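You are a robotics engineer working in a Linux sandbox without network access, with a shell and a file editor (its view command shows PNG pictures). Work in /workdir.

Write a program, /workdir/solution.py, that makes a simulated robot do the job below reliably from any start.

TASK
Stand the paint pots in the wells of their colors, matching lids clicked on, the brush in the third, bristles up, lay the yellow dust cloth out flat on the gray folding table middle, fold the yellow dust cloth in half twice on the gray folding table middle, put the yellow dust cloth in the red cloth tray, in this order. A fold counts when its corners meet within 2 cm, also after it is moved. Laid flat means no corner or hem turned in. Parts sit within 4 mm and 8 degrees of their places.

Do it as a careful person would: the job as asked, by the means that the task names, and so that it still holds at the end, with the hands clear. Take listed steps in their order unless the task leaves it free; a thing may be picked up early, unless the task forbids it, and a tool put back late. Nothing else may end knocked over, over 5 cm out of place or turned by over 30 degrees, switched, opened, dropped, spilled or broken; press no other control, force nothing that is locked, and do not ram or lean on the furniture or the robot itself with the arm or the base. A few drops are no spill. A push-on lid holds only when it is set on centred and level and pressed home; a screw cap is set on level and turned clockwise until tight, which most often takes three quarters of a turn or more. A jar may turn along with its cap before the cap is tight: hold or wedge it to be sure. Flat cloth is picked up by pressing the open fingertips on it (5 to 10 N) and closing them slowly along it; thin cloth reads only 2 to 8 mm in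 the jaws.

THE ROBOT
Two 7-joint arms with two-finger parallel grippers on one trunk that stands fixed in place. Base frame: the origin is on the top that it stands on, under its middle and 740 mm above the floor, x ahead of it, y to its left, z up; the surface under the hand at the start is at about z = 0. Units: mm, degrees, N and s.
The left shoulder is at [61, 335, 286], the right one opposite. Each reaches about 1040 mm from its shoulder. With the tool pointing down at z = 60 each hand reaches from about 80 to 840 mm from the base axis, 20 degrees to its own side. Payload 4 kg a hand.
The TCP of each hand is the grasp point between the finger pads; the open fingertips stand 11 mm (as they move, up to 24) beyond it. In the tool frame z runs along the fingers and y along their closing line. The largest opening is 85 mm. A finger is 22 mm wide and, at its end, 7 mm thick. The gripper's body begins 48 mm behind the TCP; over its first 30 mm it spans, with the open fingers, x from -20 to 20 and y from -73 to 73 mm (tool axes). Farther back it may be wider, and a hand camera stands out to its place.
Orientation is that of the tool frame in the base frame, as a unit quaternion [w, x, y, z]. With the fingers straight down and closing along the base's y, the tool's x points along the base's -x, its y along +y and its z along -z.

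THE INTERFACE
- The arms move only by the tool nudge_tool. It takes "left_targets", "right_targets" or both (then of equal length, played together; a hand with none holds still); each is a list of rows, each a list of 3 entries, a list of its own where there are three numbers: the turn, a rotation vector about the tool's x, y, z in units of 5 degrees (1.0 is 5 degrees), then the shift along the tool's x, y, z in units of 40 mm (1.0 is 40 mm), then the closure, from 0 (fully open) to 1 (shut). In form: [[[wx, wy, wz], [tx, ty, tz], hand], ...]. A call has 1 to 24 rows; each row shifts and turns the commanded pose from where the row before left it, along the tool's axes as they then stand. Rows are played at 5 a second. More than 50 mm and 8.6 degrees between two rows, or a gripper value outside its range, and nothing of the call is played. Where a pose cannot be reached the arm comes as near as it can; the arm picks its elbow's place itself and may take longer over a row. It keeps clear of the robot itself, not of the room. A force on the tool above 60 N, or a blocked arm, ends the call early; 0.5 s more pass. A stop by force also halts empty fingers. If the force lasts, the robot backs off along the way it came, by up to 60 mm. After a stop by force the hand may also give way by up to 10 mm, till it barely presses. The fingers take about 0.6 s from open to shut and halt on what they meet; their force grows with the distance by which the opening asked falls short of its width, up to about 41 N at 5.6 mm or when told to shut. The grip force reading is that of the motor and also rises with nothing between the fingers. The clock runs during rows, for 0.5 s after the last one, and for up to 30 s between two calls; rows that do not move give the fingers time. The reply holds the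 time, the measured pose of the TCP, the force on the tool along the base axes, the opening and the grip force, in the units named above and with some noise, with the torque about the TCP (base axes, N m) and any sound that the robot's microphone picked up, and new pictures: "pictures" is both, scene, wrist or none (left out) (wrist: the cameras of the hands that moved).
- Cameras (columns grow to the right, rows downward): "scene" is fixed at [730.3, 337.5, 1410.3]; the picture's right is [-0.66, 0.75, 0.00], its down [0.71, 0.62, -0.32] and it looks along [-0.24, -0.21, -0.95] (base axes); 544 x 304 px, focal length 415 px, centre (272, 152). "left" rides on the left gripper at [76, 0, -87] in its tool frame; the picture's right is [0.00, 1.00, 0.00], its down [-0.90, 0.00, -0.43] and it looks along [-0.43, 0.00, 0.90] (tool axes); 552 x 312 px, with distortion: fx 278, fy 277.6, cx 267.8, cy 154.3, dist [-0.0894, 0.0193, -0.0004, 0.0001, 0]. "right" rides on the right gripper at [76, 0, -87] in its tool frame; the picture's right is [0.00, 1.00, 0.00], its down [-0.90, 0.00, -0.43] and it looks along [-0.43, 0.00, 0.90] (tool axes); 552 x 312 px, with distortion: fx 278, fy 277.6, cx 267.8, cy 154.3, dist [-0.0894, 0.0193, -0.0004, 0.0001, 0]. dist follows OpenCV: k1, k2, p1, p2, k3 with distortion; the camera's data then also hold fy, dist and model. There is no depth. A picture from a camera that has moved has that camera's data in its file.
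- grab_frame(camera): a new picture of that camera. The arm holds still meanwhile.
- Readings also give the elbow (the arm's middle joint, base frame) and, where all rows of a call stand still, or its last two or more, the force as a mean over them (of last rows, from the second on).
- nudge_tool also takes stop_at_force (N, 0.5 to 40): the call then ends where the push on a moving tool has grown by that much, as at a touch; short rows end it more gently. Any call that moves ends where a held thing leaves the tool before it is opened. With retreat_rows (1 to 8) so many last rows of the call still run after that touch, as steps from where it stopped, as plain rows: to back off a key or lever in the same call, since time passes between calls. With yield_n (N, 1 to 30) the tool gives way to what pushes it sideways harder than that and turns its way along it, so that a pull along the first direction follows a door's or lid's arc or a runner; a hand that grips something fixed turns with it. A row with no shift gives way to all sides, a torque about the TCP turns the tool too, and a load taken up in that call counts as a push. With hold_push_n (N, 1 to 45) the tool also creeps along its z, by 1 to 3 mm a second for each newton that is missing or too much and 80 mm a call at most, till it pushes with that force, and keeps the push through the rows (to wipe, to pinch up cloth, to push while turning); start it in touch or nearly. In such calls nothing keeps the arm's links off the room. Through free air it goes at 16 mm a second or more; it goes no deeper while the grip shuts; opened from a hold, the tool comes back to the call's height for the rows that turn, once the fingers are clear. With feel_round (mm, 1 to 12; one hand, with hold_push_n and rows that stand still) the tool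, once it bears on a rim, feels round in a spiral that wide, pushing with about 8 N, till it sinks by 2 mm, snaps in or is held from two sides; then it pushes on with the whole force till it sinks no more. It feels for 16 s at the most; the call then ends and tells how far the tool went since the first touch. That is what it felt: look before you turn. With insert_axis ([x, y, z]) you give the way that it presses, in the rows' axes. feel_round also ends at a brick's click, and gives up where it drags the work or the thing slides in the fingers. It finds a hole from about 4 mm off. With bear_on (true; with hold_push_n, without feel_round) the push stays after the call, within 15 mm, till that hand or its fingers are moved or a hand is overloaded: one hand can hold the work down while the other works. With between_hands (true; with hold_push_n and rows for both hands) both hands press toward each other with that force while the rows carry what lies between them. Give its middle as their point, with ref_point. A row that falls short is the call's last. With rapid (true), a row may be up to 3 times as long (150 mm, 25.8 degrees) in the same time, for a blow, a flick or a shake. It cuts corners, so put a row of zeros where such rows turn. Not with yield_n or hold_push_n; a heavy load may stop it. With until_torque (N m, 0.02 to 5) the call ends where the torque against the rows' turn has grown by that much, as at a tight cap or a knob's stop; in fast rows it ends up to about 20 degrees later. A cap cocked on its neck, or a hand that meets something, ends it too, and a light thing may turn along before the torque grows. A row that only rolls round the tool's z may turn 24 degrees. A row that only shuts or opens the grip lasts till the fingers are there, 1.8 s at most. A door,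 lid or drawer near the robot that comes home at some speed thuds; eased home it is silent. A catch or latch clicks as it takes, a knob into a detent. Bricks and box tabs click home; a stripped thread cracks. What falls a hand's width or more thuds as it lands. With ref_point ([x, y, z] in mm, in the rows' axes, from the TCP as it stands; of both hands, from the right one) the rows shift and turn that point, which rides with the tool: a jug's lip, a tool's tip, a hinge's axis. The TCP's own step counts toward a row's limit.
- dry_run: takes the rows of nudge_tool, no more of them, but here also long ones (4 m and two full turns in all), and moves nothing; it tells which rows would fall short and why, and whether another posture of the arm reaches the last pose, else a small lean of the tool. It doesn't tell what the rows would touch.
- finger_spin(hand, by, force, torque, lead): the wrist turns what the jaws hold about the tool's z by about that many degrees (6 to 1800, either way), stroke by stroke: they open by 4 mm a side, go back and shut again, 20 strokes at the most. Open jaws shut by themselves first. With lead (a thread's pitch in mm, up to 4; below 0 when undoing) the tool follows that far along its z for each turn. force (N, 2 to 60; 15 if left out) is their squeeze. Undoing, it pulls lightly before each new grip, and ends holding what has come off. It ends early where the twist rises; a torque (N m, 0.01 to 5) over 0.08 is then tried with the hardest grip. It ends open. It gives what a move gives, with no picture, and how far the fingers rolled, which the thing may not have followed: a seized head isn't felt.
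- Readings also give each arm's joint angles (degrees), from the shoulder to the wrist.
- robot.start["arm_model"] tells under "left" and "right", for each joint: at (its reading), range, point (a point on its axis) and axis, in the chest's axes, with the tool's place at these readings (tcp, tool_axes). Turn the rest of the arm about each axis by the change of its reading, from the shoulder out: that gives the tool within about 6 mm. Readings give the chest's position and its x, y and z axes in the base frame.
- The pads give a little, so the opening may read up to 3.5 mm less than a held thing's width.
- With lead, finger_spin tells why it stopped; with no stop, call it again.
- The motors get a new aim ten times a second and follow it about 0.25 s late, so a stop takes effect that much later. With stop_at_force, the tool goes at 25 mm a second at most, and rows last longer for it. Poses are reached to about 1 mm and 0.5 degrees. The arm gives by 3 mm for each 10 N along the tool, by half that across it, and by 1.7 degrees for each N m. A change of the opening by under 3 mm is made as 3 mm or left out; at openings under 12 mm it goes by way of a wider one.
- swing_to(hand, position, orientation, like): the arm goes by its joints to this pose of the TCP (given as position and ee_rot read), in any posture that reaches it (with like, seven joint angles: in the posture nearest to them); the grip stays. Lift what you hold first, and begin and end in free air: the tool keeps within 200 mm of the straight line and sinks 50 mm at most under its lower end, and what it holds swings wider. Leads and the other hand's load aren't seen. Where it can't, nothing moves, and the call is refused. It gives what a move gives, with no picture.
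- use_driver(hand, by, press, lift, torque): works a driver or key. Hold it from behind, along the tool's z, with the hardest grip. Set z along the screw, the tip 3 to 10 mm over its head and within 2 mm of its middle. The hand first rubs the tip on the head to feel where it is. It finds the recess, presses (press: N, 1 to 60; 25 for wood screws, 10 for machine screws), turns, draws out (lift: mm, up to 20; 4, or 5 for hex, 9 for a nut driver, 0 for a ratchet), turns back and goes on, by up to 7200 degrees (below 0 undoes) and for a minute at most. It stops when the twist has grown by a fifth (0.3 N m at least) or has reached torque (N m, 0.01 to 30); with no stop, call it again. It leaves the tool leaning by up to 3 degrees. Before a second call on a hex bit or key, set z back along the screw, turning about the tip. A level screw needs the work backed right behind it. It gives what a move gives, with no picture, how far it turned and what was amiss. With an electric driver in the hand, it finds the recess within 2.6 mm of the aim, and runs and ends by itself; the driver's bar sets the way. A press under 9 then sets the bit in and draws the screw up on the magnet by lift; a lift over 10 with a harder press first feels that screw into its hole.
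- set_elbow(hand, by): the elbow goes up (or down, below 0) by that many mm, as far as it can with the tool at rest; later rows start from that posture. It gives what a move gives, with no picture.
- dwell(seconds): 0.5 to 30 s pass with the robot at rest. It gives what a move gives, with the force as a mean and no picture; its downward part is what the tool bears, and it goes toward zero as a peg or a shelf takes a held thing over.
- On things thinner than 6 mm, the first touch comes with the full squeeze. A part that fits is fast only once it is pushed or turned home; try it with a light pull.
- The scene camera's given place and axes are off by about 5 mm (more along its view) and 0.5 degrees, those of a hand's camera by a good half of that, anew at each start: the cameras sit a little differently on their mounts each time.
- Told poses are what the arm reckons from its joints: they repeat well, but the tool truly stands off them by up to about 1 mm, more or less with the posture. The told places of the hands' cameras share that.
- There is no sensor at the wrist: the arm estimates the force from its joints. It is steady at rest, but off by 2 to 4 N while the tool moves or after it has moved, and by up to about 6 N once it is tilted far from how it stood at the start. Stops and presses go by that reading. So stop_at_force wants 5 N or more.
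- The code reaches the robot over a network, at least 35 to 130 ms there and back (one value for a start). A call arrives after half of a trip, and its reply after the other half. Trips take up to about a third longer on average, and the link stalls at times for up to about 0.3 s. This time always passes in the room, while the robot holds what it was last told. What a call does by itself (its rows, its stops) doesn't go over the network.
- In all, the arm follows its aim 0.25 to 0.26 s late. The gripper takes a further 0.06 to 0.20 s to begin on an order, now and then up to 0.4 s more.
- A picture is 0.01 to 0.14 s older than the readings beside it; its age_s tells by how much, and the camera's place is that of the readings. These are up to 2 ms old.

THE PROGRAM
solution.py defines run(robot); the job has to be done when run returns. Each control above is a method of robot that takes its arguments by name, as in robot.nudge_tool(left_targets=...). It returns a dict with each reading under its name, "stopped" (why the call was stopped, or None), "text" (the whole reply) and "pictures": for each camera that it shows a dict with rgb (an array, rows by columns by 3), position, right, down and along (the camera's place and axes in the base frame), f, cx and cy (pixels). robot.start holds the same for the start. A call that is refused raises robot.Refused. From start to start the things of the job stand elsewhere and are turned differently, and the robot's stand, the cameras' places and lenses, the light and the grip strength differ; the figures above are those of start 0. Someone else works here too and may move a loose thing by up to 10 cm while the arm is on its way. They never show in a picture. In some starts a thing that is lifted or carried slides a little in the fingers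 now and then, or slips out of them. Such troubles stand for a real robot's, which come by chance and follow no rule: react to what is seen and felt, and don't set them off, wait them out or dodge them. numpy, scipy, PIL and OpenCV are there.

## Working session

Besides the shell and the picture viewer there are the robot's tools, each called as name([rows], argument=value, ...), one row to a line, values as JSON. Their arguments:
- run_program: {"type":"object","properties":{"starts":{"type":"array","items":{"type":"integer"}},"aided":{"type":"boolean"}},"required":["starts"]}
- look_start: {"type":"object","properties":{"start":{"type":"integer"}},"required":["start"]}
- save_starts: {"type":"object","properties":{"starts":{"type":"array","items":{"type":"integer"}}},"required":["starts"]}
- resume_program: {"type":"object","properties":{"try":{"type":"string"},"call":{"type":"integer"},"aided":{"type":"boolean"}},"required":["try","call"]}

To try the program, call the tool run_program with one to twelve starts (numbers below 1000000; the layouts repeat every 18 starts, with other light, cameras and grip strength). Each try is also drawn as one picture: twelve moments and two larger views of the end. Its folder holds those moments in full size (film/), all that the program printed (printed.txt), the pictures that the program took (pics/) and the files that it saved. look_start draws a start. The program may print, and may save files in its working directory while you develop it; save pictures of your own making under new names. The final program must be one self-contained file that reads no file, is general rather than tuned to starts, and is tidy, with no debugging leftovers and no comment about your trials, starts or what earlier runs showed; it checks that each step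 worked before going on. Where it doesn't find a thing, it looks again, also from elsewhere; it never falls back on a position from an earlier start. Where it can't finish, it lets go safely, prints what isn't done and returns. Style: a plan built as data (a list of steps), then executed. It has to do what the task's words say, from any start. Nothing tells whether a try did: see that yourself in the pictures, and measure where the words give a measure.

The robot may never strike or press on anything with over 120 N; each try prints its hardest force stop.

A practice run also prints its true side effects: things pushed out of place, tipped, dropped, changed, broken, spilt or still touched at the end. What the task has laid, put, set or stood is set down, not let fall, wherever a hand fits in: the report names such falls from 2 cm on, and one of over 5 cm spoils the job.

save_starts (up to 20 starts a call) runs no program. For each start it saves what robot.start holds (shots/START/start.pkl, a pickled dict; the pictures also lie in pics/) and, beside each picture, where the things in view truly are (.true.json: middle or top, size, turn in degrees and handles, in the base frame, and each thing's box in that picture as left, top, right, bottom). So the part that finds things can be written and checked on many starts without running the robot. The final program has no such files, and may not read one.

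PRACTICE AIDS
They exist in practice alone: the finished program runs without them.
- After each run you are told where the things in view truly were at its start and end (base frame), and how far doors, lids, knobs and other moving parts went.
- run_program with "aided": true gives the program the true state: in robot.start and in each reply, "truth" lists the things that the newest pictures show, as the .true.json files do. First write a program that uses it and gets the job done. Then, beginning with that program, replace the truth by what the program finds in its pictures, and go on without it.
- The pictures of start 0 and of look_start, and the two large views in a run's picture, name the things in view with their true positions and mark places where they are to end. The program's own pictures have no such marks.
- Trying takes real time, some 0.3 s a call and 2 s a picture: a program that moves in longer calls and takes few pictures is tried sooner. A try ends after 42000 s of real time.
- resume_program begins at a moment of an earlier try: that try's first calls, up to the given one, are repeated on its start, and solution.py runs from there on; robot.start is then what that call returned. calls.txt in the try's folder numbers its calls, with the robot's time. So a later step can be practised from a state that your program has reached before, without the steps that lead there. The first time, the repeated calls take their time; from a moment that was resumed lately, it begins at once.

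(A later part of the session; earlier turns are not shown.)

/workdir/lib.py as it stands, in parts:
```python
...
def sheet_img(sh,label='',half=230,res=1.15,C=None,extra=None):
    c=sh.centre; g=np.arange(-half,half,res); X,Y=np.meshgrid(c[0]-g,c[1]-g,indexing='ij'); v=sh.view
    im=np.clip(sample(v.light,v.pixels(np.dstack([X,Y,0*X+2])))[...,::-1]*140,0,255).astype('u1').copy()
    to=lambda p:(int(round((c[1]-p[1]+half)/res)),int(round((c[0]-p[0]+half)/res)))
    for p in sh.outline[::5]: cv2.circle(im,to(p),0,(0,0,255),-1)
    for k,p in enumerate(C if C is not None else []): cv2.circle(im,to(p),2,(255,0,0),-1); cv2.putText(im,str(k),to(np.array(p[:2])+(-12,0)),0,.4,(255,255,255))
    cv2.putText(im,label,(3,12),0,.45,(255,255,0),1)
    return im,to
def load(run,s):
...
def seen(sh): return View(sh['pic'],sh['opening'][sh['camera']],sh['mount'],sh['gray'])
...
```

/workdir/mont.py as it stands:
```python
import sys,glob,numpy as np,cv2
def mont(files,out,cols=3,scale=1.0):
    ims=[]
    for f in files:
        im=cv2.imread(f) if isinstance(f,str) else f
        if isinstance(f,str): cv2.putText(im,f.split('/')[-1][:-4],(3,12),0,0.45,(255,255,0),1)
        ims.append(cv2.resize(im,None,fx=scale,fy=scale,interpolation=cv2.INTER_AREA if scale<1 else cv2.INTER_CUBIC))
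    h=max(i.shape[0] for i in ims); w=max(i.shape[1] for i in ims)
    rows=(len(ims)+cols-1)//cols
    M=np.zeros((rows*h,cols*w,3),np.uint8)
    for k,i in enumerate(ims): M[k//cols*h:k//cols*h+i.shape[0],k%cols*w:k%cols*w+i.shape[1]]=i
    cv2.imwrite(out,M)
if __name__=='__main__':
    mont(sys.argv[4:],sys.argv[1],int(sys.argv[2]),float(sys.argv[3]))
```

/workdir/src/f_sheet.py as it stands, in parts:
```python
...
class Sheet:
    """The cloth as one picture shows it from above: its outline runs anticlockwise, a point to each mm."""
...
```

```bash
cd /workdir
for s in 48 84 28; do echo "=== $s"; grep -A400 "RES fold1" runs/019_start$s/log.txt | grep -v -E "^(  File|    [a-z~^]|    \^|     *~)" | head -42 | cut -c1-190; done
```

```text
=== 48
RES fold1 n17 open 0.53 top 11 z [1, 1, 2, 3] 03:6 12:5 01:273 23:276 course 45.0 low-top (ahead,left) [([0, 3], [6.0, -1.0]), ([1, 2], [-1.0, -4.0])]
[204.7] SWING real 26 
     l 350.1 430.1 259.3 0.2 -0.3 0.1 85.2 | err 0.1 0.1 -0.7 0.2 | F 1.6 0.8 1.0 | q -19 3 0 112 0 64 19
[208.0] SWING real 11 
     l 306.1 144.2 183.0 -45.7 -6.9 7.2 85.2 | err -0.4 -0.4 -0.6 -0.2 | F 1.1 -1.5 0.0 | q 37 17 -1 113 2 60 6
[208.0] SWING real 1 it found no way there; nothing moved
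     r 292.8 -269.7 264.3 20.5 -1.0 -0.9 36.0 | err 80.7 -506.9 80.4 -113.9 | F -0.3 -0.7 -0.4 | q 17 -5 2 120 1 67 5
RES CRASH Traceback (most recent call last):
    H.touch_down(lows, 14); base = [h.aim.copy() for h in hands]; path = Path(*hands)
<run_path>.Trouble: the way is barred: it found no way there; nothing moved

=== 84
RES fold1 n12 open 0.51 top 14 z [2, 2, 1, 1] 03:2 12:3 01:274 23:278 course -15.0 low-top (ahead,left) [([3, 0], [1.0, 1.0]), ([2, 1], [2.0, -3.0])]
[137.2] travel<touch_down<experiment rows 16 real 14  
     l 372.3 201.1 154.9 74.5 -0.2 0.3 0.0 | err -0.4 -0.2 -1.1 0.0 | F -0.4 2.0 -1.4 | q 20 17 -3 119 1 45 -98
     r 337.3 73.9 156.1 -105.4 1.2 4.1 0.0 | err -0.2 -0.1 -0.5 0.2 | F -0.3 -1.0 0.9 | q 58 30 5 96 -5 50 -156
[138.8] play_out<touch_down<experiment rows 5 real 13  
     l 372.0 200.7 26.4 74.3 -0.2 0.3 0.0 | err -0.7 -0.6 -0.6 -0.2 | F 2.1 1.0 1.6 | q 22 34 -1 127 2 19 -99
     r 336.9 74.0 26.6 -105.3 1.1 4.0 0.0 | err -0.6 -0.0 -1.0 0.2 | F -0.6 -0.1 -0.1 | q 56 43 2 102 -6 31 -155
[140.2] touch_down<experiment<run rows 4 real 18 {'hold_push_n': 14} 
     l 372.2 200.6 25.9 74.3 -0.2 0.3 0.0 | err -0.5 -0.7 -1.1 -0.2 | F -0.6 1.9 14.9 | q 22 34 -1 127 2 19 -99
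     r 338.0 75.8 25.7 -105.3 1.2 4.1 0.0 | err 0.5 1.8 -1.9 0.2 | F -2.4 -3.9 14.9 | q 56 43 3 102 -6 31 -155
[145.2] play_out<experiment<run rows 33 real 47  stopped in row 23 (left hand): the force on the tool passed its limit at 63 N (the readings are from after the
     l 348.9 115.9 26.0 74.3 -0.2 0.3 0.0 | err 6.0 21.3 -95.4 0.0 | F 0.5 1.0 0.6 | q 38 36 2 123 -3 22 -108
     r 314.2 -8.3 26.3 -105.3 1.3 4.3 0.0 | err 5.4 21.6 -94.9 0.0 | F -1.9 -0.5 1.1 | q 51 37 1 118 -7 21 -149
RES CRASH Traceback (most recent call last):
<run_path>.Trouble: the way is barred: stopped in row 23 (left hand): the force on the tool passed its limit at 63 N (the readings are from after the stop); the commanded pose is now the mea

=== 28
RES fold1 n14 open 0.54 top 17 z [1, 3, 1, 1] 03:38 12:25 01:270 23:278 course -15.0 low-top (ahead,left) [([0, 3], [34.0, 17.0]), ([2, 1], [5.0, -25.0])]
[131.7] travel<touch_down<pinch rows 22 real 23  
     l 332.3 83.6 151.4 -13.6 -4.0 0.9 54.9 | err -0.6 -0.2 -1.3 -0.0 | F 1.7 0.4 2.4 | q 59 23 25 112 -14 52 -13
     r 196.0 117.3 152.5 166.4 3.8 -0.8 54.3 | err 1.1 0.3 -0.2 -0.0 | F -0.3 0.0 0.6 | q 47 39 -46 95 36 62 61
[134.2] ELBOW  left [ 59.  23.  25. 112. -14.  52. -13.] -> [ 59.  23.  25. 112. -14.  52. -13.] right [ 47.  39. -46.  95.  36.  62.  61.] -> [ 60.  33. -24.  95.  20.  56.  74.]
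[136.6] play_out<touch_down<pinch rows 5 real 18  
     r 195.5 118.1 23.9 166.4 3.8 -0.8 54.3 | err 0.6 1.1 0.2 -0.0 | F -0.9 0.2 -0.3 | q 64 45 -17 102 27 38 68
     l 331.6 83.9 22.9 -13.5 -4.2 1.0 54.9 | err -1.3 0.1 -0.8 0.1 | F 0.8 0.8 1.9 | q 52 38 16 119 -24 30 -4
[138.0] touch_down<pinch<take_both_layers rows 4 real 18 {'hold_push_n': 10} 
     r 195.7 118.7 22.3 166.4 3.8 -1.0 54.9 | err 0.8 1.7 -1.4 -0.0 | F -1.9 -1.1 10.8 | q 64 45 -17 101 27 38 68
     l 332.2 83.6 21.7 -13.5 -3.9 0.8 54.3 | err -0.7 -0.2 -2.0 0.1 | F 0.6 1.6 10.1 | q 52 38 16 119 -24 30 -4
[140.8] slide_jaws<pinch<take_both_layers rows 3 real 44 {'hold_push_n': 10} 
     r 196.7 119.5 26.6 166.5 4.2 -0.6 3.6 | err 0.8 0.9 5.2 0.1 | F 1.1 0.4 9.0 | q 64 45 -17 102 27 38 68
     l 331.5 83.3 26.1 -13.8 -4.1 0.8 2.0 | err -0.5 -0.3 5.0 -0.3 | F -1.7 -1.1 9.5 | q 52 38 16 119 -24 31 -4
[142.0] play_out<pinch<take_both_layers rows 3 real 13  
     r 195.3 118.0 50.2 166.5 4.0 -0.7 3.6 | err -1.6 -1.5 -1.7 0.0 | F 0.6 0.5 -1.3 | q 63 42 -19 101 26 41 69
     l 331.5 84.4 49.6 -13.7 -4.0 0.9 2.0 | err 0.2 1.1 -1.7 0.1 | F 2.8 -0.7 -0.3 | q 54 35 18 118 -22 34 -6
[143.2] play_out<put_back<take_both_layers rows 3 real 14  
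     r 196.2 118.6 26.4 166.5 4.1 -0.8 3.6 | err 0.9 0.6 3.2 0.0 | F -0.4 -2.7 10.6 | q 64 45 -18 102 28 38 67
     l 331.5 83.6 26.4 -13.6 -4.0 1.1 2.0 | err 0.0 -0.8 3.8 0.1 | F -1.2 0.6 11.9 | q 52 38 16 118 -23 31 -4
[144.2] put_back<take_both_layers<experiment rows 2 real 14 {'hold_push_n': 6} 
     r 196.2 118.5 26.5 166.5 4.1 -0.7 3.6 | err -0.2 -0.1 3.3 0.0 | F 0.6 -1.4 5.9 | q 64 45 -18 102 28 38 67
     l 331.4 83.7 26.6 -13.6 -4.0 1.1 2.0 | err 0.1 0.0 3.7 -0.0 | F 0.4 -0.2 4.9 | q 52 38 16 119 -23 31 -5
[146.2] slide_jaws<put_back<take_both_layers rows 4 real 32 {'hold_push_n': 6} 
     r 195.7 118.4 22.5 166.4 3.8 -1.1 56.3 | err -0.6 -0.1 0.4 -0.1 | F -0.5 -0.5 3.8 | q 64 46 -18 101 28 38 67
     l 331.8 84.2 22.1 -13.5 -3.9 1.0 56.8 | err 0.5 0.5 -0.4 0.1 | F 0.4 -0.9 3.7 | q 52 38 16 119 -23 30 -4
[147.2] play_out<put_back<take_both_layers rows 2 real 11  
     r 195.5 117.6 51.2 166.4 3.8 -1.0 56.3 | err -0.2 -0.8 -1.3 0.0 | F -1.6 0.8 -1.2 | q 63 42 -20 101 26 42 69
     l 331.3 84.3 52.0 -13.5 -3.9 0.9 56.8 | err -0.5 0.1 -0.1 -0.0 | F 1.9 -0.8 0.1 | q 54 34 18 118 -21 35 -7
[148.5] travel<see<check_half rows 3 real 4  
     r 194.9 117.5 148.3 166.5 3.8 -0.9 56.3 | err -0.8 -0.9 -1.3 0.1 | F -0.4 -0.1 -0.5 | q 60 34 -25 96 21 56 74
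[155.8] travel<see<check_half rows 19 real 22  
     r 288.7 -270.2 259.6 19.7 0.0 0.0 56.3 | err -1.3 -0.2 -0.4 -0.3 | F 0.0 0.2 0.3 | q 101 32 124 123 -27 77 54
[158.0] ELBOW ASTRAY right [101.  32. 124. 123. -27.  77.  54.] -> [140.  12. 140. 123.  -8.  66.  24.]
[162.0] SWING real 12 
     l 350.1 430.2 259.9 0.0 0.0 -0.2 56.8 | err 0.1 0.2 -0.1 0.0 | F 0.9 -0.7 1.9 | q -15 3 4 113 0 64 20
[163.8] swing_round<travel<see rows 6 real 5  
     l 350.2 429.8 259.5 -0.1 -0.2 -0.2 56.8 | err 0.1 -0.4 -0.4 -0.1 | F 1.0 -0.6 1.9 | q -15 3 4 112 0 64 20
     r 288.6 -269.8 260.0 19.8 0.5 0.1 56.3 | err -1.4 0.2 0.0 -0.2 | F -0.3 -0.4 -1.1 | q 138 13 139 123 -9 66 24
[165.4] ELBOW ASTRAY right [138.  13. 139. 123.  -9.  66.  24.] -> [159.   9. 154. 123.  -4.  65.  17.]
RES CRASH Traceback (most recent call last):
<run_path>.Trouble: the way is barred: an arm fell short
```

```bash
cd /workdir; for s in 42 28 64 82; do echo "=== $s"; grep -B22 "RES fold1" runs/019_start$s/log.txt | grep -A1 -E "touch_down.*hold_push|pinch<|glide<|let_go" | cut -c1-150 | head -0;  awk '/RES laid/{f=1} f{print} /RES fold1/{exit}' runs/019_start$s/log.txt | grep -E -A2 "hold_push|glide<|let_go|RES laid" | cut -c1-130; grep "^SHOT" runs/019_start$s/log.txt | sed -n '12,15p' | cut -c1-150; done
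```

```text
=== 42
RES laid 93 n11 open 0.97 top 17 z [1, 1, 3, 3] 03:337 12:331 01:272 23:265 flaws [-23.8   1.5   5.3   1.7] 26.463175668220487
[98.4] travel<touch_down<pinch rows 9 real 9  
     l 333.8 154.9 153.0 27.1 -0.2 -0.1 39.6 | err 0.1 1.1 -1.3 0.1 | F 1.0 -0.1 -0.4 | q 25 16 -9 121 3 44 -63
--
[101.8] touch_down<pinch<experiment rows 4 real 9 {'hold_push_n': 8} 
     r 116.7 43.9 24.4 27.0 -3.0 -1.8 40.5 | err -0.3 0.4 -1.5 -0.0 | F 0.0 0.1 8.0 | q 69 39 -14 117 14 28 -65
     l 333.7 154.3 24.3 26.9 0.2 0.3 40.0 | err -0.0 0.5 -1.0 -0.0 | F 1.1 -0.3 8.9 | q 30 34 -4 129 8 17 -68
[107.6] slide_jaws<pinch<experiment rows 2 real 40 {'hold_push_n': 8} 
     r 116.7 44.3 26.1 26.8 -3.0 -1.6 3.2 | err 0.1 0.5 3.1 -0.1 | F -0.4 0.6 7.3 | q 69 39 -14 117 13 28 -65
     l 334.2 154.0 25.8 26.9 0.2 0.3 2.8 | err 0.5 -0.3 3.1 0.0 | F 0.6 -1.8 7.5 | q 30 34 -4 129 8 17 -68
--
[112.4] play_out<glide<experiment rows 15 real 49  
     r 57.3 191.2 186.5 30.2 -0.3 -0.2 2.8 | err -0.0 0.6 -0.5 0.2 | F -0.8 2.2 -1.1 | q 79 36 -19 80 12 65 -69
     l 267.5 310.9 187.1 29.8 -1.8 -0.1 2.8 | err 0.6 -0.4 0.1 -0.2 | F 1.4 -1.0 -1.3 | q 10 -2 5 134 0 50 -34
[115.3] play_out<glide<experiment rows 11 real 43  
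     r 155.8 23.3 38.2 30.3 -21.8 27.5 2.8 | err -0.4 0.3 0.5 0.3 | F -0.1 1.7 -0.6 | q 14 53 -46 134 13 -1 -27
     l 364.0 141.6 36.8 30.2 -18.5 31.6 2.8 | err 0.1 -0.4 -0.4 0.2 | F 1.9 -1.1 -0.3 | q 42 53 2 90 10 72 -77
[118.2] play_out<let_go<experiment rows 9 real 25  
     r 177.0 -11.1 138.1 30.1 -21.3 27.4 36.1 | err 0.8 0.5 0.4 0.1 | F 0.3 2.3 -0.6 | q -8 41 -67 132 10 21 -29
     l 384.7 107.1 137.5 30.0 -18.3 31.8 35.6 | err 0.8 -0.2 0.3 0.0 | F 1.0 1.1 -2.9 | q 44 48 2 78 9 90 -75
SHOT 11 look<see<see CLOTH [[263, 307, 1], [30, 167, 1], [199, -118, 3], [429, 14, 3]] open 0.97 top 17.0
SHOT 12 half CLOTH [[290, 290, 2], [65, 134, 1], [62, 175, 1], [311, 294, 1]] open 0.54 top 17.0
SHOT 13 look<see<see CLOTH [[290, 290, 2], [65, 134, 1], [62, 175, 1], [311, 294, 1]] open 0.54 top 17.0
SHOT 14 look<see<check_half CLOTH [[193, 254, 1], [204, -13, 1], [170, 8, 1], [202, 276, 1]] open 0.51 top 18.0
=== 28
RES laid 83 n11 open 0.98 top 17 z [1, 1, 1, 1] 03:337 12:332 01:269 23:266 flaws [  6.7   1.6 -12.3   0.1] 15.451977401022555
[88.6] travel<touch_down<pinch rows 8 real 11  
     l 322.6 196.3 153.5 47.5 -0.2 -0.1 39.5 | err -0.9 -0.4 -0.8 0.1 | F 0.8 -0.2 -0.3 | q 43 12 20 127 -6 42 -67
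--
[94.1] touch_down<pinch<experiment rows 4 real 10 {'hold_push_n': 8} 
     r 159.4 19.7 24.0 47.3 0.1 0.2 39.5 | err -0.0 1.8 -1.3 -0.2 | F 0.0 2.0 5.8 | q 62 38 -17 122 26 24 -52
     l 322.1 197.0 24.0 47.5 -0.3 0.0 39.5 | err -0.1 -0.1 -0.2 -0.0 | F 0.3 -0.1 7.3 | q 33 33 8 135 -19 14 -54
[99.9] slide_jaws<pinch<experiment rows 2 real 43 {'hold_push_n': 8} 
     r 160.4 18.7 25.4 47.5 0.2 0.1 2.8 | err 1.0 -1.0 2.1 0.3 | F 0.7 -0.1 10.4 | q 62 37 -17 122 26 24 -52
     l 322.2 197.6 25.7 47.6 -0.2 0.1 2.8 | err 0.1 0.6 2.9 0.1 | F 2.2 -0.2 7.0 | q 33 32 8 135 -19 14 -54
--
[104.5] play_out<glide<experiment rows 14 real 28  
     r 124.9 14.0 186.3 74.9 -0.0 -0.2 2.8 | err -1.4 0.1 -0.7 -0.1 | F -0.6 0.3 0.1 | q 50 18 -37 113 14 53 -19
     l 191.9 244.8 187.1 74.7 -7.4 3.0 2.8 | err 0.3 -0.4 0.3 -0.3 | F 1.0 1.6 0.9 | q 47 -5 15 137 0 56 -107
[107.3] play_out<glide<experiment rows 11 real 46  
     r 313.6 -37.4 36.7 75.1 -35.7 9.3 2.8 | err -1.4 -0.7 -0.5 0.1 | F 0.2 0.4 2.2 | q 5 60 -41 95 8 58 32
     l 376.9 195.1 36.0 74.9 -35.6 9.7 2.8 | err -0.4 -0.7 -1.2 -0.1 | F -2.2 0.4 1.3 | q 30 54 16 90 -14 75 -83
[110.2] play_out<let_go<experiment rows 9 real 23  
     r 352.4 -47.5 136.9 74.9 -35.7 9.5 36.4 | err 0.2 0.3 0.2 -0.2 | F 0.2 0.4 1.4 | q 2 52 -44 86 4 75 33
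     l 416.1 185.1 136.4 74.9 -35.5 9.7 35.6 | err 0.1 -0.4 -0.8 -0.1 | F 0.6 -0.4 1.4 | q 29 49 17 78 -11 92 -85
SHOT 11 look<see<see CLOTH [[220, 315, 1], [34, 120, 1], [273, -111, 1], [460, 78, 1]] open 0.98 top 17.0
SHOT 12 half CLOTH [[241, 256, 1], [156, 0, 3], [154, -25, 1], [204, 248, 1]] open 0.54 top 17.0
SHOT 13 look<see<see CLOTH [[241, 256, 1], [156, 0, 3], [154, -25, 1], [204, 248, 1]] open 0.54 top 17.0
SHOT 14 look<see<see CLOTH [[241, 256, 1], [156, 0, 3], [154, -25, 1], [204, 248, 1]] open 0.54 top 17.0
=== 64
RES laid 89 n11 open 1.0 top 6 z [1, 1, 1, 1] 03:336 12:331 01:269 23:273 flaws [ 3.8  2.7  1.5 -1.2] 6.536810566857082
[93.7] travel<touch_down<pinch rows 8 real 9  
     l 331.4 190.2 154.8 45.0 -0.0 0.4 40.0 | err -0.4 -0.3 0.5 -0.2 | F -1.0 0.4 2.0 | q 15 14 -14 124 5 43 -78
--
[97.9] touch_down<pinch<experiment rows 4 real 7 {'hold_push_n': 8} 
     r 161.4 17.7 23.8 45.2 -0.1 -0.0 40.8 | err 0.6 -0.6 -1.5 -0.0 | F -0.7 -2.0 8.0 | q 66 37 -10 122 16 22 -44
     l 330.9 190.5 24.0 45.0 0.0 0.3 40.4 | err 0.2 -0.8 -2.2 0.0 | F -0.9 0.5 7.9 | q 23 33 -6 133 13 15 -86
[103.6] slide_jaws<pinch<experiment rows 2 real 47 {'hold_push_n': 8} 
     r 161.9 18.1 25.7 45.4 -0.1 -0.0 2.9 | err 0.5 0.4 3.3 0.2 | F -0.7 -2.3 7.8 | q 66 36 -10 122 16 23 -44
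     l 330.8 190.4 25.8 44.9 -0.3 0.0 4.4 | err -0.1 -0.1 3.1 -0.1 | F 0.7 -0.7 7.4 | q 22 33 -6 133 13 15 -85
--
[108.6] play_out<glide<experiment rows 14 real 46  
     r 125.3 -15.8 185.9 74.7 -0.0 -0.3 2.9 | err -1.0 0.3 -1.1 -0.3 | F -0.1 -0.4 -0.2 | q 57 13 -25 118 7 50 -12
     l 190.4 214.1 187.0 75.2 -4.3 4.4 2.0 | err 0.1 -0.5 0.1 0.2 | F -0.2 -0.2 1.0 | q 20 -3 -21 135 -1 54 -115
[111.3] play_out<glide<experiment rows 11 real 41  
     r 314.2 -67.6 37.1 74.8 -35.5 9.6 2.9 | err -0.8 -0.9 -0.1 -0.2 | F -0.7 -1.0 -1.7 | q 8 55 -29 98 -3 57 46
     l 377.3 166.5 36.5 75.4 -35.6 9.6 1.6 | err -0.0 0.6 -0.7 0.4 | F 0.9 -0.4 1.3 | q 15 56 -14 86 5 75 -105
[114.1] play_out<let_go<experiment rows 9 real 22  
     r 352.0 -78.0 137.8 74.7 -35.3 9.6 36.0 | err -1.7 -1.0 0.6 -0.3 | F 0.5 0.7 -3.3 | q 5 46 -30 90 -5 74 45
     l 415.9 155.8 136.8 75.3 -35.2 9.6 35.6 | err -0.1 0.3 -0.4 0.3 | F 0.3 1.5 0.8 | q 15 50 -15 75 4 92 -104
SHOT 11 look<see<see CLOTH [[224, 316, 1], [37, 122, 1], [271, -112, 1], [464, 81, 1]] open 1.0 top 6.0
SHOT 12 half CLOTH [[237, 228, 1], [156, -33, 3], [154, -54, 1], [213, 219, 1]] open 0.53 top 23.0
SHOT 13 look<see<see CLOTH [[237, 228, 1], [156, -33, 3], [154, -54, 1], [213, 219, 1]] open 0.53 top 23.0
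SHOT 14 hang CLOTH [[169, 21, 1], [139, 6, 25], [141, 10, 1], [149, 23, 1]] open 0.08 top 141.0
=== 82
RES laid 85 n11 open 1.0 top 7 z [1, 1, 1, 1] 03:337 12:332 01:269 23:272 flaws [ 3.3  4.5 -0.3 -0.8] 6.589523231338919
[90.7] travel<touch_down<pinch rows 8 real 9  
     l 334.8 189.4 154.2 44.2 0.1 0.4 40.5 | err 0.7 -1.1 -0.1 -0.3 | F -1.3 1.7 0.1 | q 16 14 -13 124 5 43 -77
--
[96.5] touch_down<pinch<experiment rows 4 real 8 {'hold_push_n': 8} 
     r 160.2 20.4 24.4 44.5 -0.0 0.1 39.9 | err 0.1 0.7 -0.9 0.1 | F 1.1 -1.4 7.7 | q 63 37 -15 122 22 23 -51
     l 335.3 190.1 23.7 44.2 0.2 0.2 40.8 | err 1.2 -0.4 -1.6 -0.3 | F -2.8 -0.8 8.8 | q 23 34 -5 132 12 15 -84
[102.3] slide_jaws<pinch<experiment rows 2 real 41 {'hold_push_n': 8} 
     r 160.6 21.1 26.1 44.5 -0.2 0.3 2.7 | err 0.4 0.7 3.0 0.0 | F 0.8 -0.4 8.3 | q 63 37 -15 122 22 24 -51
     l 335.7 189.9 25.2 44.2 0.1 0.3 2.4 | err 0.4 -0.2 3.1 -0.0 | F -0.9 -1.0 6.2 | q 23 33 -5 132 12 15 -83
--
[107.0] play_out<glide<experiment rows 14 real 26  
     r 125.5 14.4 187.2 74.8 0.2 -0.3 2.7 | err -0.7 1.0 0.2 -0.2 | F 0.2 -0.4 -0.4 | q 54 18 -32 113 12 53 -17
     l 190.9 246.1 187.0 75.1 -6.8 2.8 2.4 | err -0.7 0.4 0.2 0.1 | F -0.6 0.9 0.5 | q 15 -5 -14 137 -2 55 -102
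[109.9] play_out<glide<experiment rows 11 real 42  
     r 314.5 -38.1 37.8 74.9 -35.4 9.6 2.7 | err -0.4 -0.9 0.6 -0.1 | F 0.0 -0.3 0.3 | q 7 58 -37 95 3 58 37
     l 377.0 196.9 36.8 75.3 -35.6 9.3 2.4 | err -0.5 0.5 -0.4 0.3 | F 0.2 1.6 3.0 | q 14 54 -10 89 4 74 -100
[112.8] play_out<let_go<experiment rows 9 real 25  
     r 353.3 -47.7 139.1 74.9 -35.2 9.6 35.7 | err -0.2 -0.1 1.9 -0.1 | F -2.2 -1.6 -0.6 | q 4 50 -39 87 0 74 36
     l 415.6 187.0 137.1 75.3 -35.4 9.2 36.3 | err -0.5 1.0 -0.1 0.3 | F -0.2 2.2 1.2 | q 13 48 -11 78 3 91 -100
SHOT 11 look<see<see CLOTH [[228, 317, 1], [38, 126, 1], [271, -111, 1], [466, 79, 1]] open 1.0 top 7.0
SHOT 12 half CLOTH [[221, 254, 2], [154, -8, 2], [155, -12, 1], [224, 256, 1]] open 0.51 top 15.0
SHOT 13 ironed CLOTH [[233, 242, 2], [150, -14, 3], [148, -16, 1], [235, 246, 1]] open 0.52 top 8.0
SHOT 14 look<see<see CLOTH [[233, 242, 2], [150, -14, 3], [148, -16, 1], [235, 246, 1]] open 0.52 top 8.0
```

```bash
cd /workdir; cat > t_top.py <<'E'
"""t_top.py RUN half res cols start:n,n ... -> top views with outline, quad and true corners"""
import sys
from lib import *
run=sys.argv[1]; half=int(sys.argv[2]); res=float(sys.argv[3]); cols=int(sys.argv[4]); ims=[]
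for a in sys.argv[5:]:
    s,_,ns=a.partition(':'); r=run
    if '/' in s: r,s=s.split('/')
    S=load(r,int(s))
    for n in map(int,ns.split(',')):
        sh=S[n]; c=sh['truth']['yellow dust cloth']; v=seen(sh); t=Sheet(v,np.array(c['centre'][:2])); t.view=v
        im,to=sheet_img(t,f'{s}:{n} {c["lies_open"]} top {c["top_z"]:.0f}',half,res,c['own_corners']); ims.append(im)
mont(ims,'v/a.png',cols)
E
python3 t_top.py 019 235 1.05 4 42:11 28:11 64:11 64:13 60:11,15,19,23 12:11 6:11 82:14 82:28
```

```text
(no output)
```

View /workdir/v/a.png

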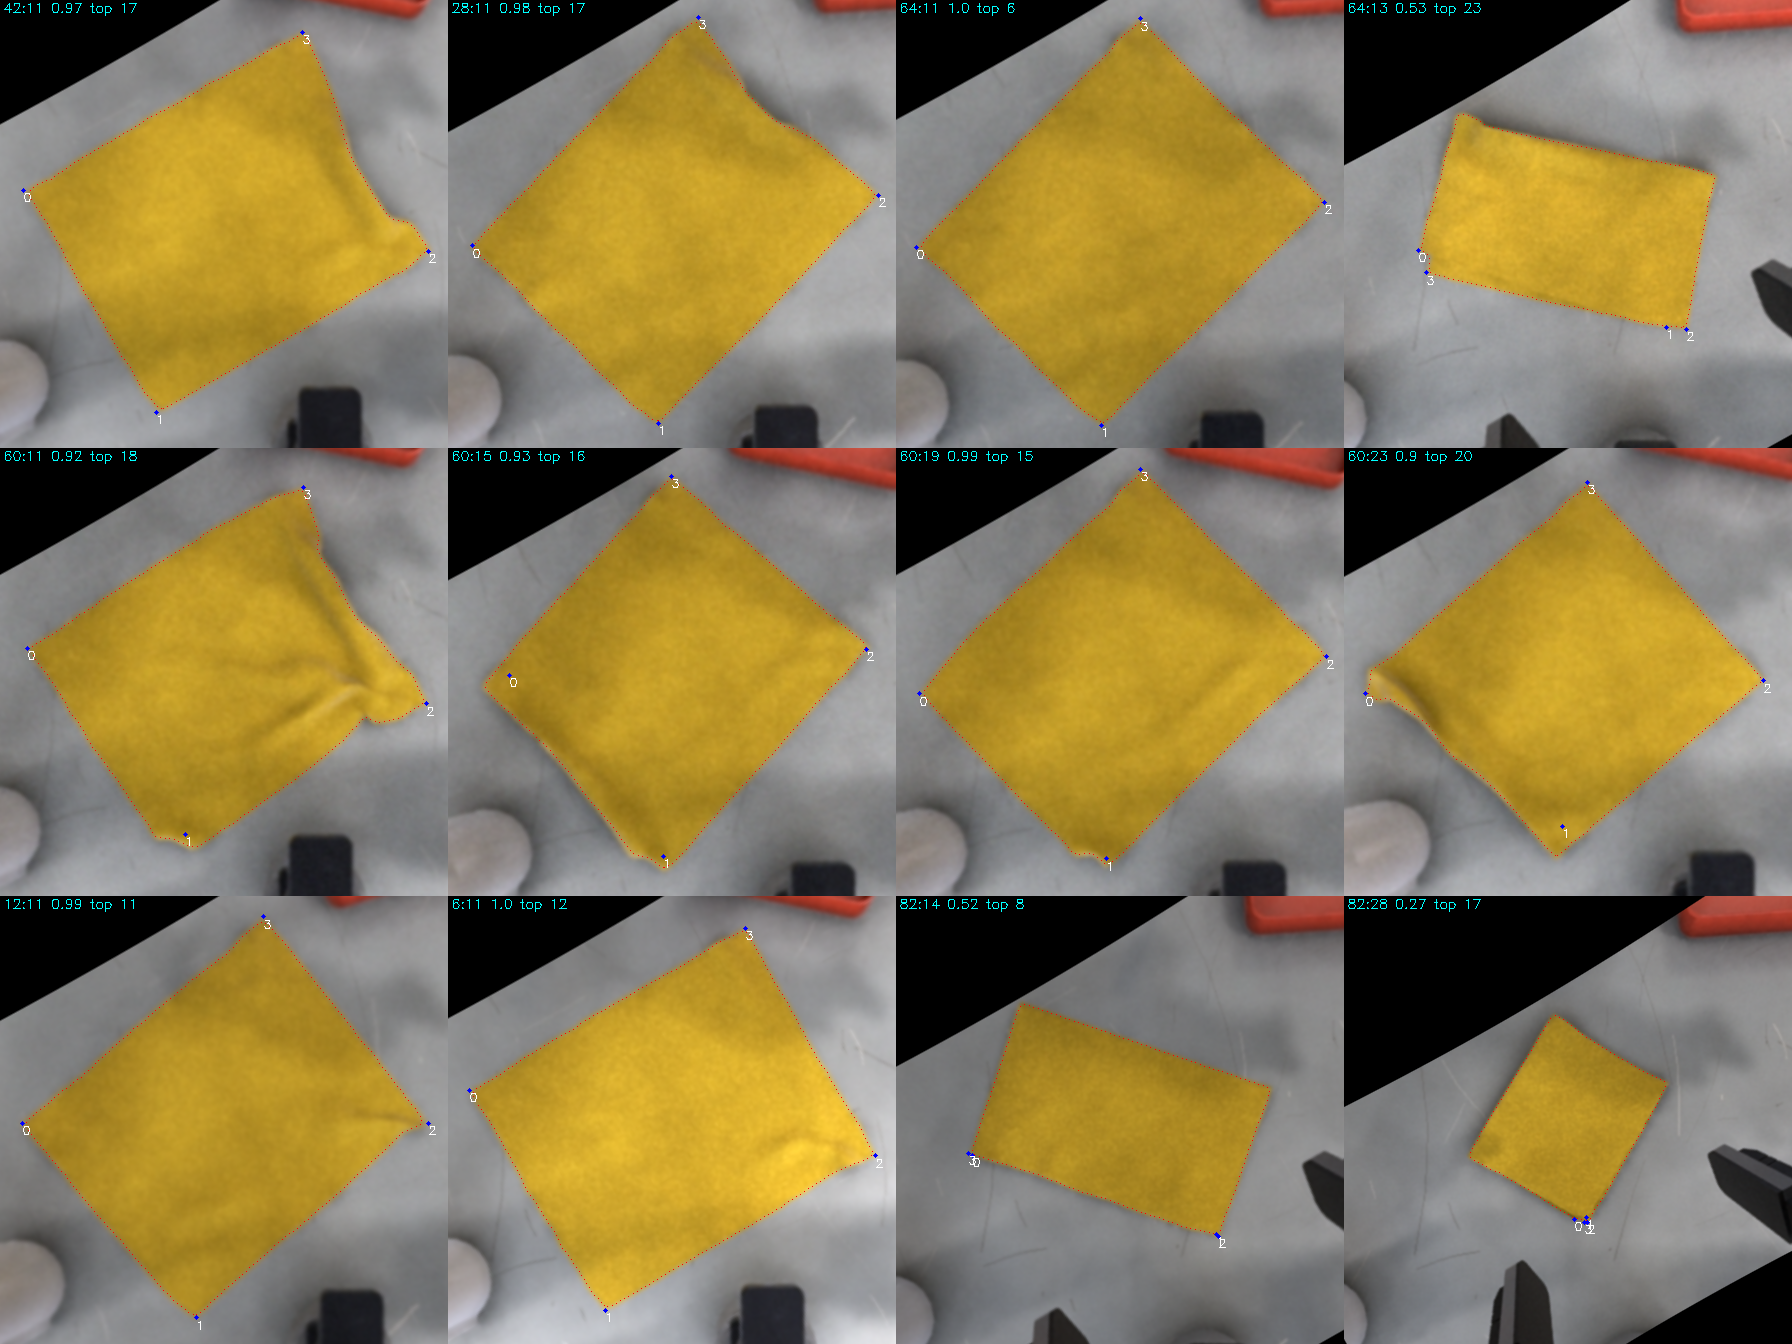

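```bash
cd /workdir && wc -l src/*.py && cat build.sh && cat src/a_core.py
```

```text
   254 src/a_core.py
   321 src/b_plan.py
   183 src/c_sight.py
   280 src/d_things.py
    58 src/dev.py
    56 src/dev2.py
   375 src/e_parts.py
   105 src/f_sheet.py
   331 src/g_cloth.py
   268 src/h_work.py
    62 src/i_main.py
    94 src/x1.py
   126 src/x10.py
    83 src/x11.py
    77 src/x2.py
   127 src/x3.py
    85 src/x4.py
   135 src/x5.py
   183 src/x6.py
    17 src/x7.py
     7 src/x8.py
   127 src/x9.py
  3354 total
#!/bin/bash
# usage: build.sh [extra files...]
cd /workdir; cat src/[a-z]_*.py "$@" > solution.py; python3 -c "import ast;ast.parse(open('solution.py').read())"
import contextlib
import dataclasses
import functools
import itertools
import math
import re

import cv2
import numpy as np
from scipy import ndimage, optimize
from scipy.spatial.transform import Rotation

FULL_OPEN = 85.0
CAMERA_TILT = 25.5
CAMERA_PLACE = np.array([76.0, 0.0, -87.0])
WRIST_TO_TCP = 309.5
GIVE = 0.3                      # mm that the arm gives along the tool for each newton


class Trouble(Exception):
    """A step cannot go on as planned."""


# ---------------------------------------------------------------- geometry
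# A hand's pose is seven numbers: x, y, z of the TCP, the heading of the tool's x (the camera's side),
# the lean of the fingers toward the base's x and y, in degrees, and the opening.

def unit(v):
    v = np.asarray(v, float)
    return v / max(np.linalg.norm(v), 1e-9)


def apart(a, b):
    return float(np.linalg.norm(np.asarray(a)[:2] - np.asarray(b)[:2]))


def heading(degrees):
    return np.array([math.cos(math.radians(degrees)), math.sin(math.radians(degrees))])


def bearing(v):
    return math.degrees(math.atan2(v[1], v[0]))


def wrap(degrees, period=360.0):
    return (degrees + period / 2) % period - period / 2


def across(v):
    return np.array([-v[1], v[0]])


def spun(v, degrees):
    """Vectors in the plane, turned anticlockwise."""
    c, s = heading(degrees)
    return np.asarray(v, float) @ np.array([[c, s], [-s, c]])


def pose(xy, z, yaw, lean=(0.0, 0.0), opening=FULL_OPEN):
    return np.array([xy[0], xy[1], z, yaw, lean[0], lean[1], opening], float)


def axes_of(p):
    """The tool's axes, as columns, for one pose or an array of poses."""
    flat = np.radians(np.reshape(p, (-1, 7))[:, 3:6])
    zero = np.zeros(len(flat))
    c, s = np.cos(flat[:, 0]), np.sin(flat[:, 0])
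    upright = np.stack([c, s, zero, s, -c, zero, zero, zero, zero - 1], 1).reshape(-1, 3, 3)
    lean = Rotation.from_rotvec(np.c_[flat[:, 2], -flat[:, 1], zero]).as_matrix()
    return (lean @ upright).reshape(np.shape(p)[:-1] + (3, 3))


def pose_of(position, axes, near_yaw, opening):
    z = axes[:, 2]
    lean = unit(z[:2]) * math.degrees(math.acos(np.clip(-z[2], -1, 1)))
    upright = Rotation.from_rotvec([-lean[1], lean[0], 0.0], degrees=True).as_matrix() @ axes
    return pose(position, position[2], near_yaw + wrap(bearing(upright[:, 0]) - near_yaw), lean, opening)


def moved(p, dxy=(0.0, 0.0), dz=0.0, opening=None):
    p = p + np.array([dxy[0], dxy[1], dz, 0, 0, 0, 0.0])
    if opening is not None:
        p[6] = opening
    return p


def tip_reach(opening):
    """How far the fingertips stand beyond the TCP at this opening."""
    return 24.0 - 0.935 * (56.94 - np.sqrt(57.15 ** 2 - (opening / 2 - 4.9) ** 2))


def tip_pose(xy, z, yaw, lean=(0.0, 0.0), opening=0.0):
    """The pose that puts the middle between the fingertips at this place."""
    return by_tips(pose(xy, z, yaw, lean, opening))


def by_tips(poses):
    """Poses given by the place of the fingertips, as poses of the TCP."""
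    poses = np.array(poses)
    poses[..., :3] -= axes_of(poses)[..., 2] * tip_reach(poses[..., 6, None])
    return poses


def tip_of(p):
    return p[:3] + axes_of(p)[:, 2] * tip_reach(p[6])


def view_pose(xy, height, yaw, tilt=CAMERA_TILT, opening=FULL_OPEN):
    """The pose whose camera looks at this place from this height: straight down at the full tilt."""
    p = pose(np.asarray(xy)[:2] + heading(yaw) * height * math.tan(math.radians(CAMERA_TILT - tilt)),
             height, yaw, heading(yaw) * tilt, opening)
    p[:3] -= axes_of(p) @ CAMERA_PLACE
    return p


def rows_between(a, b, step=45.0, angle=8.0):
    d = b - a
    tilt, lean = math.hypot(d[4], d[5]), max(math.hypot(a[4], a[5]), math.hypot(b[4], b[5]))
    return max(np.linalg.norm(d[:3]) / step, math.hypot(abs(d[3]) + tilt * lean / 120, tilt) / angle)


# ---------------------------------------------------------------- the arms

class Kinematics:
    """An arm's joints, worked for many postures at once."""

    def __init__(self, model, chest, chest_axes, sign):
        frame = np.array(chest_axes, float).T
        self.sign = sign
        self.rest = np.radians(model["at"])
        self.limits = np.array(model["range"], float)
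        self.points = np.array(model["point"]) @ frame.T + chest
        self.axes = np.array([unit(a) for a in model["axis"]]) @ frame.T
        self.skews = np.array([np.cross(np.eye(3), a) for a in self.axes])
        self.tcp = frame @ model["tcp"] + chest
        self.tool = Rotation.from_matrix(frame @ np.array(model["tool_axes"]).T).as_matrix()
        self.foot, self.shoulder = self.points[0], self.points[1]
        self.upper = np.linalg.norm(self.points[3] - self.points[1])
        self.fore = np.linalg.norm(self.points[5] - self.points[3])

    def forward(self, q):
        """For each posture: the TCP, the tool's axes, and each joint's point and axis."""
        rot, shift = np.tile(np.eye(3), (len(q), 1, 1)), np.zeros((len(q), 3))
        points, axes = np.empty((len(q), 7, 3)), np.empty((len(q), 7, 3))
        for i, skew in enumerate(self.skews):
            points[:, i], axes[:, i] = rot @ self.points[i] + shift, rot @ self.axes[i]
            angle = (q[:, i] - self.rest[i])[:, None, None]
            rot = rot @ (np.eye(3) + np.sin(angle) * skew + (1 - np.cos(angle)) * (skew @ skew))
            shift = points[:, i] - rot @ self.points[i]
        return rot @ self.tcp + shift, rot @ self.tool, points, axes

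    def follow(self, q, poses, rounds=3):
        """The postures that the least joint motion reaches, their joints' points, and the misses in mm."""
        goal, q = axes_of(poses), q.copy()
        for left in range(rounds, -1, -1):
            tcp, tool, points, axes = self.forward(q)
            twist = np.cross(tool, goal, axis=1).sum(2) / 2
            miss = np.c_[poses[:, :3] - tcp, 200 * twist]
            size = np.linalg.norm(miss, axis=1)
            if not left or size.max() < 1:
                return q, points, size
            jac = np.concatenate([np.cross(axes, tcp[:, None] - points), 200 * axes], 2)
            miss *= np.minimum(1, 120 / np.maximum(size, 1e-6))[:, None]
            q += (jac @ np.linalg.solve(jac.transpose(0, 2, 1) @ jac + 60 * np.eye(6), miss[..., None]))[..., 0]

    def upright(self, poses):
        """The postures with the elbow up that reach these poses."""
        z = axes_of(poses)[:, :, 2]
        arm = poses[:, :3] - WRIST_TO_TCP * z - self.shoulder
        span = np.clip(np.linalg.norm(arm, axis=1), abs(self.upper - self.fore) + 1, self.upper + self.fore - 1)
        azimuth = np.arctan2(arm[:, 1], arm[:, 0])
        lift = np.arctan2(np.hypot(arm[:, 0], arm[:, 1]), arm[:, 2]) - np.arccos(
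            (self.upper ** 2 + span ** 2 - self.fore ** 2) / (2 * self.upper * span))
        bend = np.arccos((span ** 2 - self.upper ** 2 - self.fore ** 2) / (2 * self.upper * self.fore))
        pitch = np.arctan2(z[:, 0] * np.cos(azimuth) + z[:, 1] * np.sin(azimuth), z[:, 2]) % (2 * np.pi)
        roll = -self.sign * (np.radians(poses[:, 3]) - azimuth)
        q = np.c_[-self.sign * azimuth, lift, 0 * lift, bend, 0 * lift, pitch - lift - bend, roll]
        return self.follow(q, poses, 12)[0]


class Hand:
    """One arm: its model, its newest readings and the pose that it was last told."""

    def __init__(self, side, start):
        self.side = side
        self.sign = 1 if side == "left" else -1
        self.model = Kinematics(start["arm_model"][side], np.array(start["chest position"]), start["chest axes"],
                                self.sign)
        self.read(start)
        self.aim = moved(self.pose, opening=FULL_OPEN)

    def read(self, reply):
        def get(name):
            return np.array(reply[f"{self.side}_{name}"], float)

        w, x, y, z = get("ee_rot")
        self.joints = np.radians(get("joint angles"))
        self.force = get("wrist_force")
        self.opening = float(get("gripper_width"))
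        rolled = self.joints.copy()
        rolled[[4, 6]] = 0
        axes = self.model.forward(rolled[None])[3][0]
        yaw = wrap(bearing(axes[5]) - 90) - self.sign * math.degrees(
            self.joints[6] + self.joints[4] * math.cos(self.joints[5]))
        self.pose = pose_of(get("position"), Rotation.from_quat([x, y, z, w]).as_matrix(), yaw, self.opening)

    def outward(self, xy):
        """The heading from the shoulder to this place: the middle of the wrist's range there."""
        return bearing(np.asarray(xy)[:2] - self.model.shoulder[:2])

    def yaws(self, xy, yaw, period=180.0):
        """The headings, whole periods from this one, that lie in the wrist's range at this place."""
        middle = self.outward(xy)
        first = middle + wrap(yaw - middle, period)
        count = int(180 / period) + 1
        return [first + k * period for k in range(-count, count + 1) if abs(first + k * period - middle) < 165]


class Path:
    """Rows for one hand or both, gathered before they are played."""

    def __init__(self, *hands):
        self.hands = hands
        self.rows = {hand: [hand.aim] for hand in hands}

    def ends(self):
        return [self.rows[hand][-1] for hand in self.hands]

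    def to(self, *goals, speed=220.0, rows=1):
        """Straight on to one pose for each hand, at most at this speed in mm/s."""
        count = max([rows] + [math.ceil(rows_between(a, b, speed / 5) - 1e-6) for a, b in zip(self.ends(), goals)])
        for hand, start, goal in zip(self.hands, self.ends(), goals):
            self.rows[hand] += [start + (goal - start) * i / count for i in range(1, count + 1)]
        return self

    def through(self, keys, speed=220.0):
        """On through a list of poses for each hand, without halting at them."""
        keys = np.array([np.vstack([start, way]) for start, way in zip(self.ends(), keys)])
        legs = [max(rows_between(a, b, speed / 5) for a, b in zip(keys[:, i], keys[:, i + 1])) + 1e-6
                for i in range(keys.shape[1] - 1)]
        marks = np.r_[0, np.cumsum(legs)]
        times = np.linspace(0, marks[-1], math.ceil(marks[-1]) + 1)[1:]
        for hand, way in zip(self.hands, keys):
            self.rows[hand] += list(np.array([np.interp(times, marks, column) for column in way.T]).T)
        return self

    def up(self, dz, **how):
        return self.to(*[moved(p, dz=dz) for p in self.ends()], **how)

    def grip(self, opening, rows=1):
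        return self.to(*[moved(p, opening=opening) for p in self.ends()], rows=rows)

    def wait(self, rows):
        return self.to(*self.ends(), rows=rows)
```

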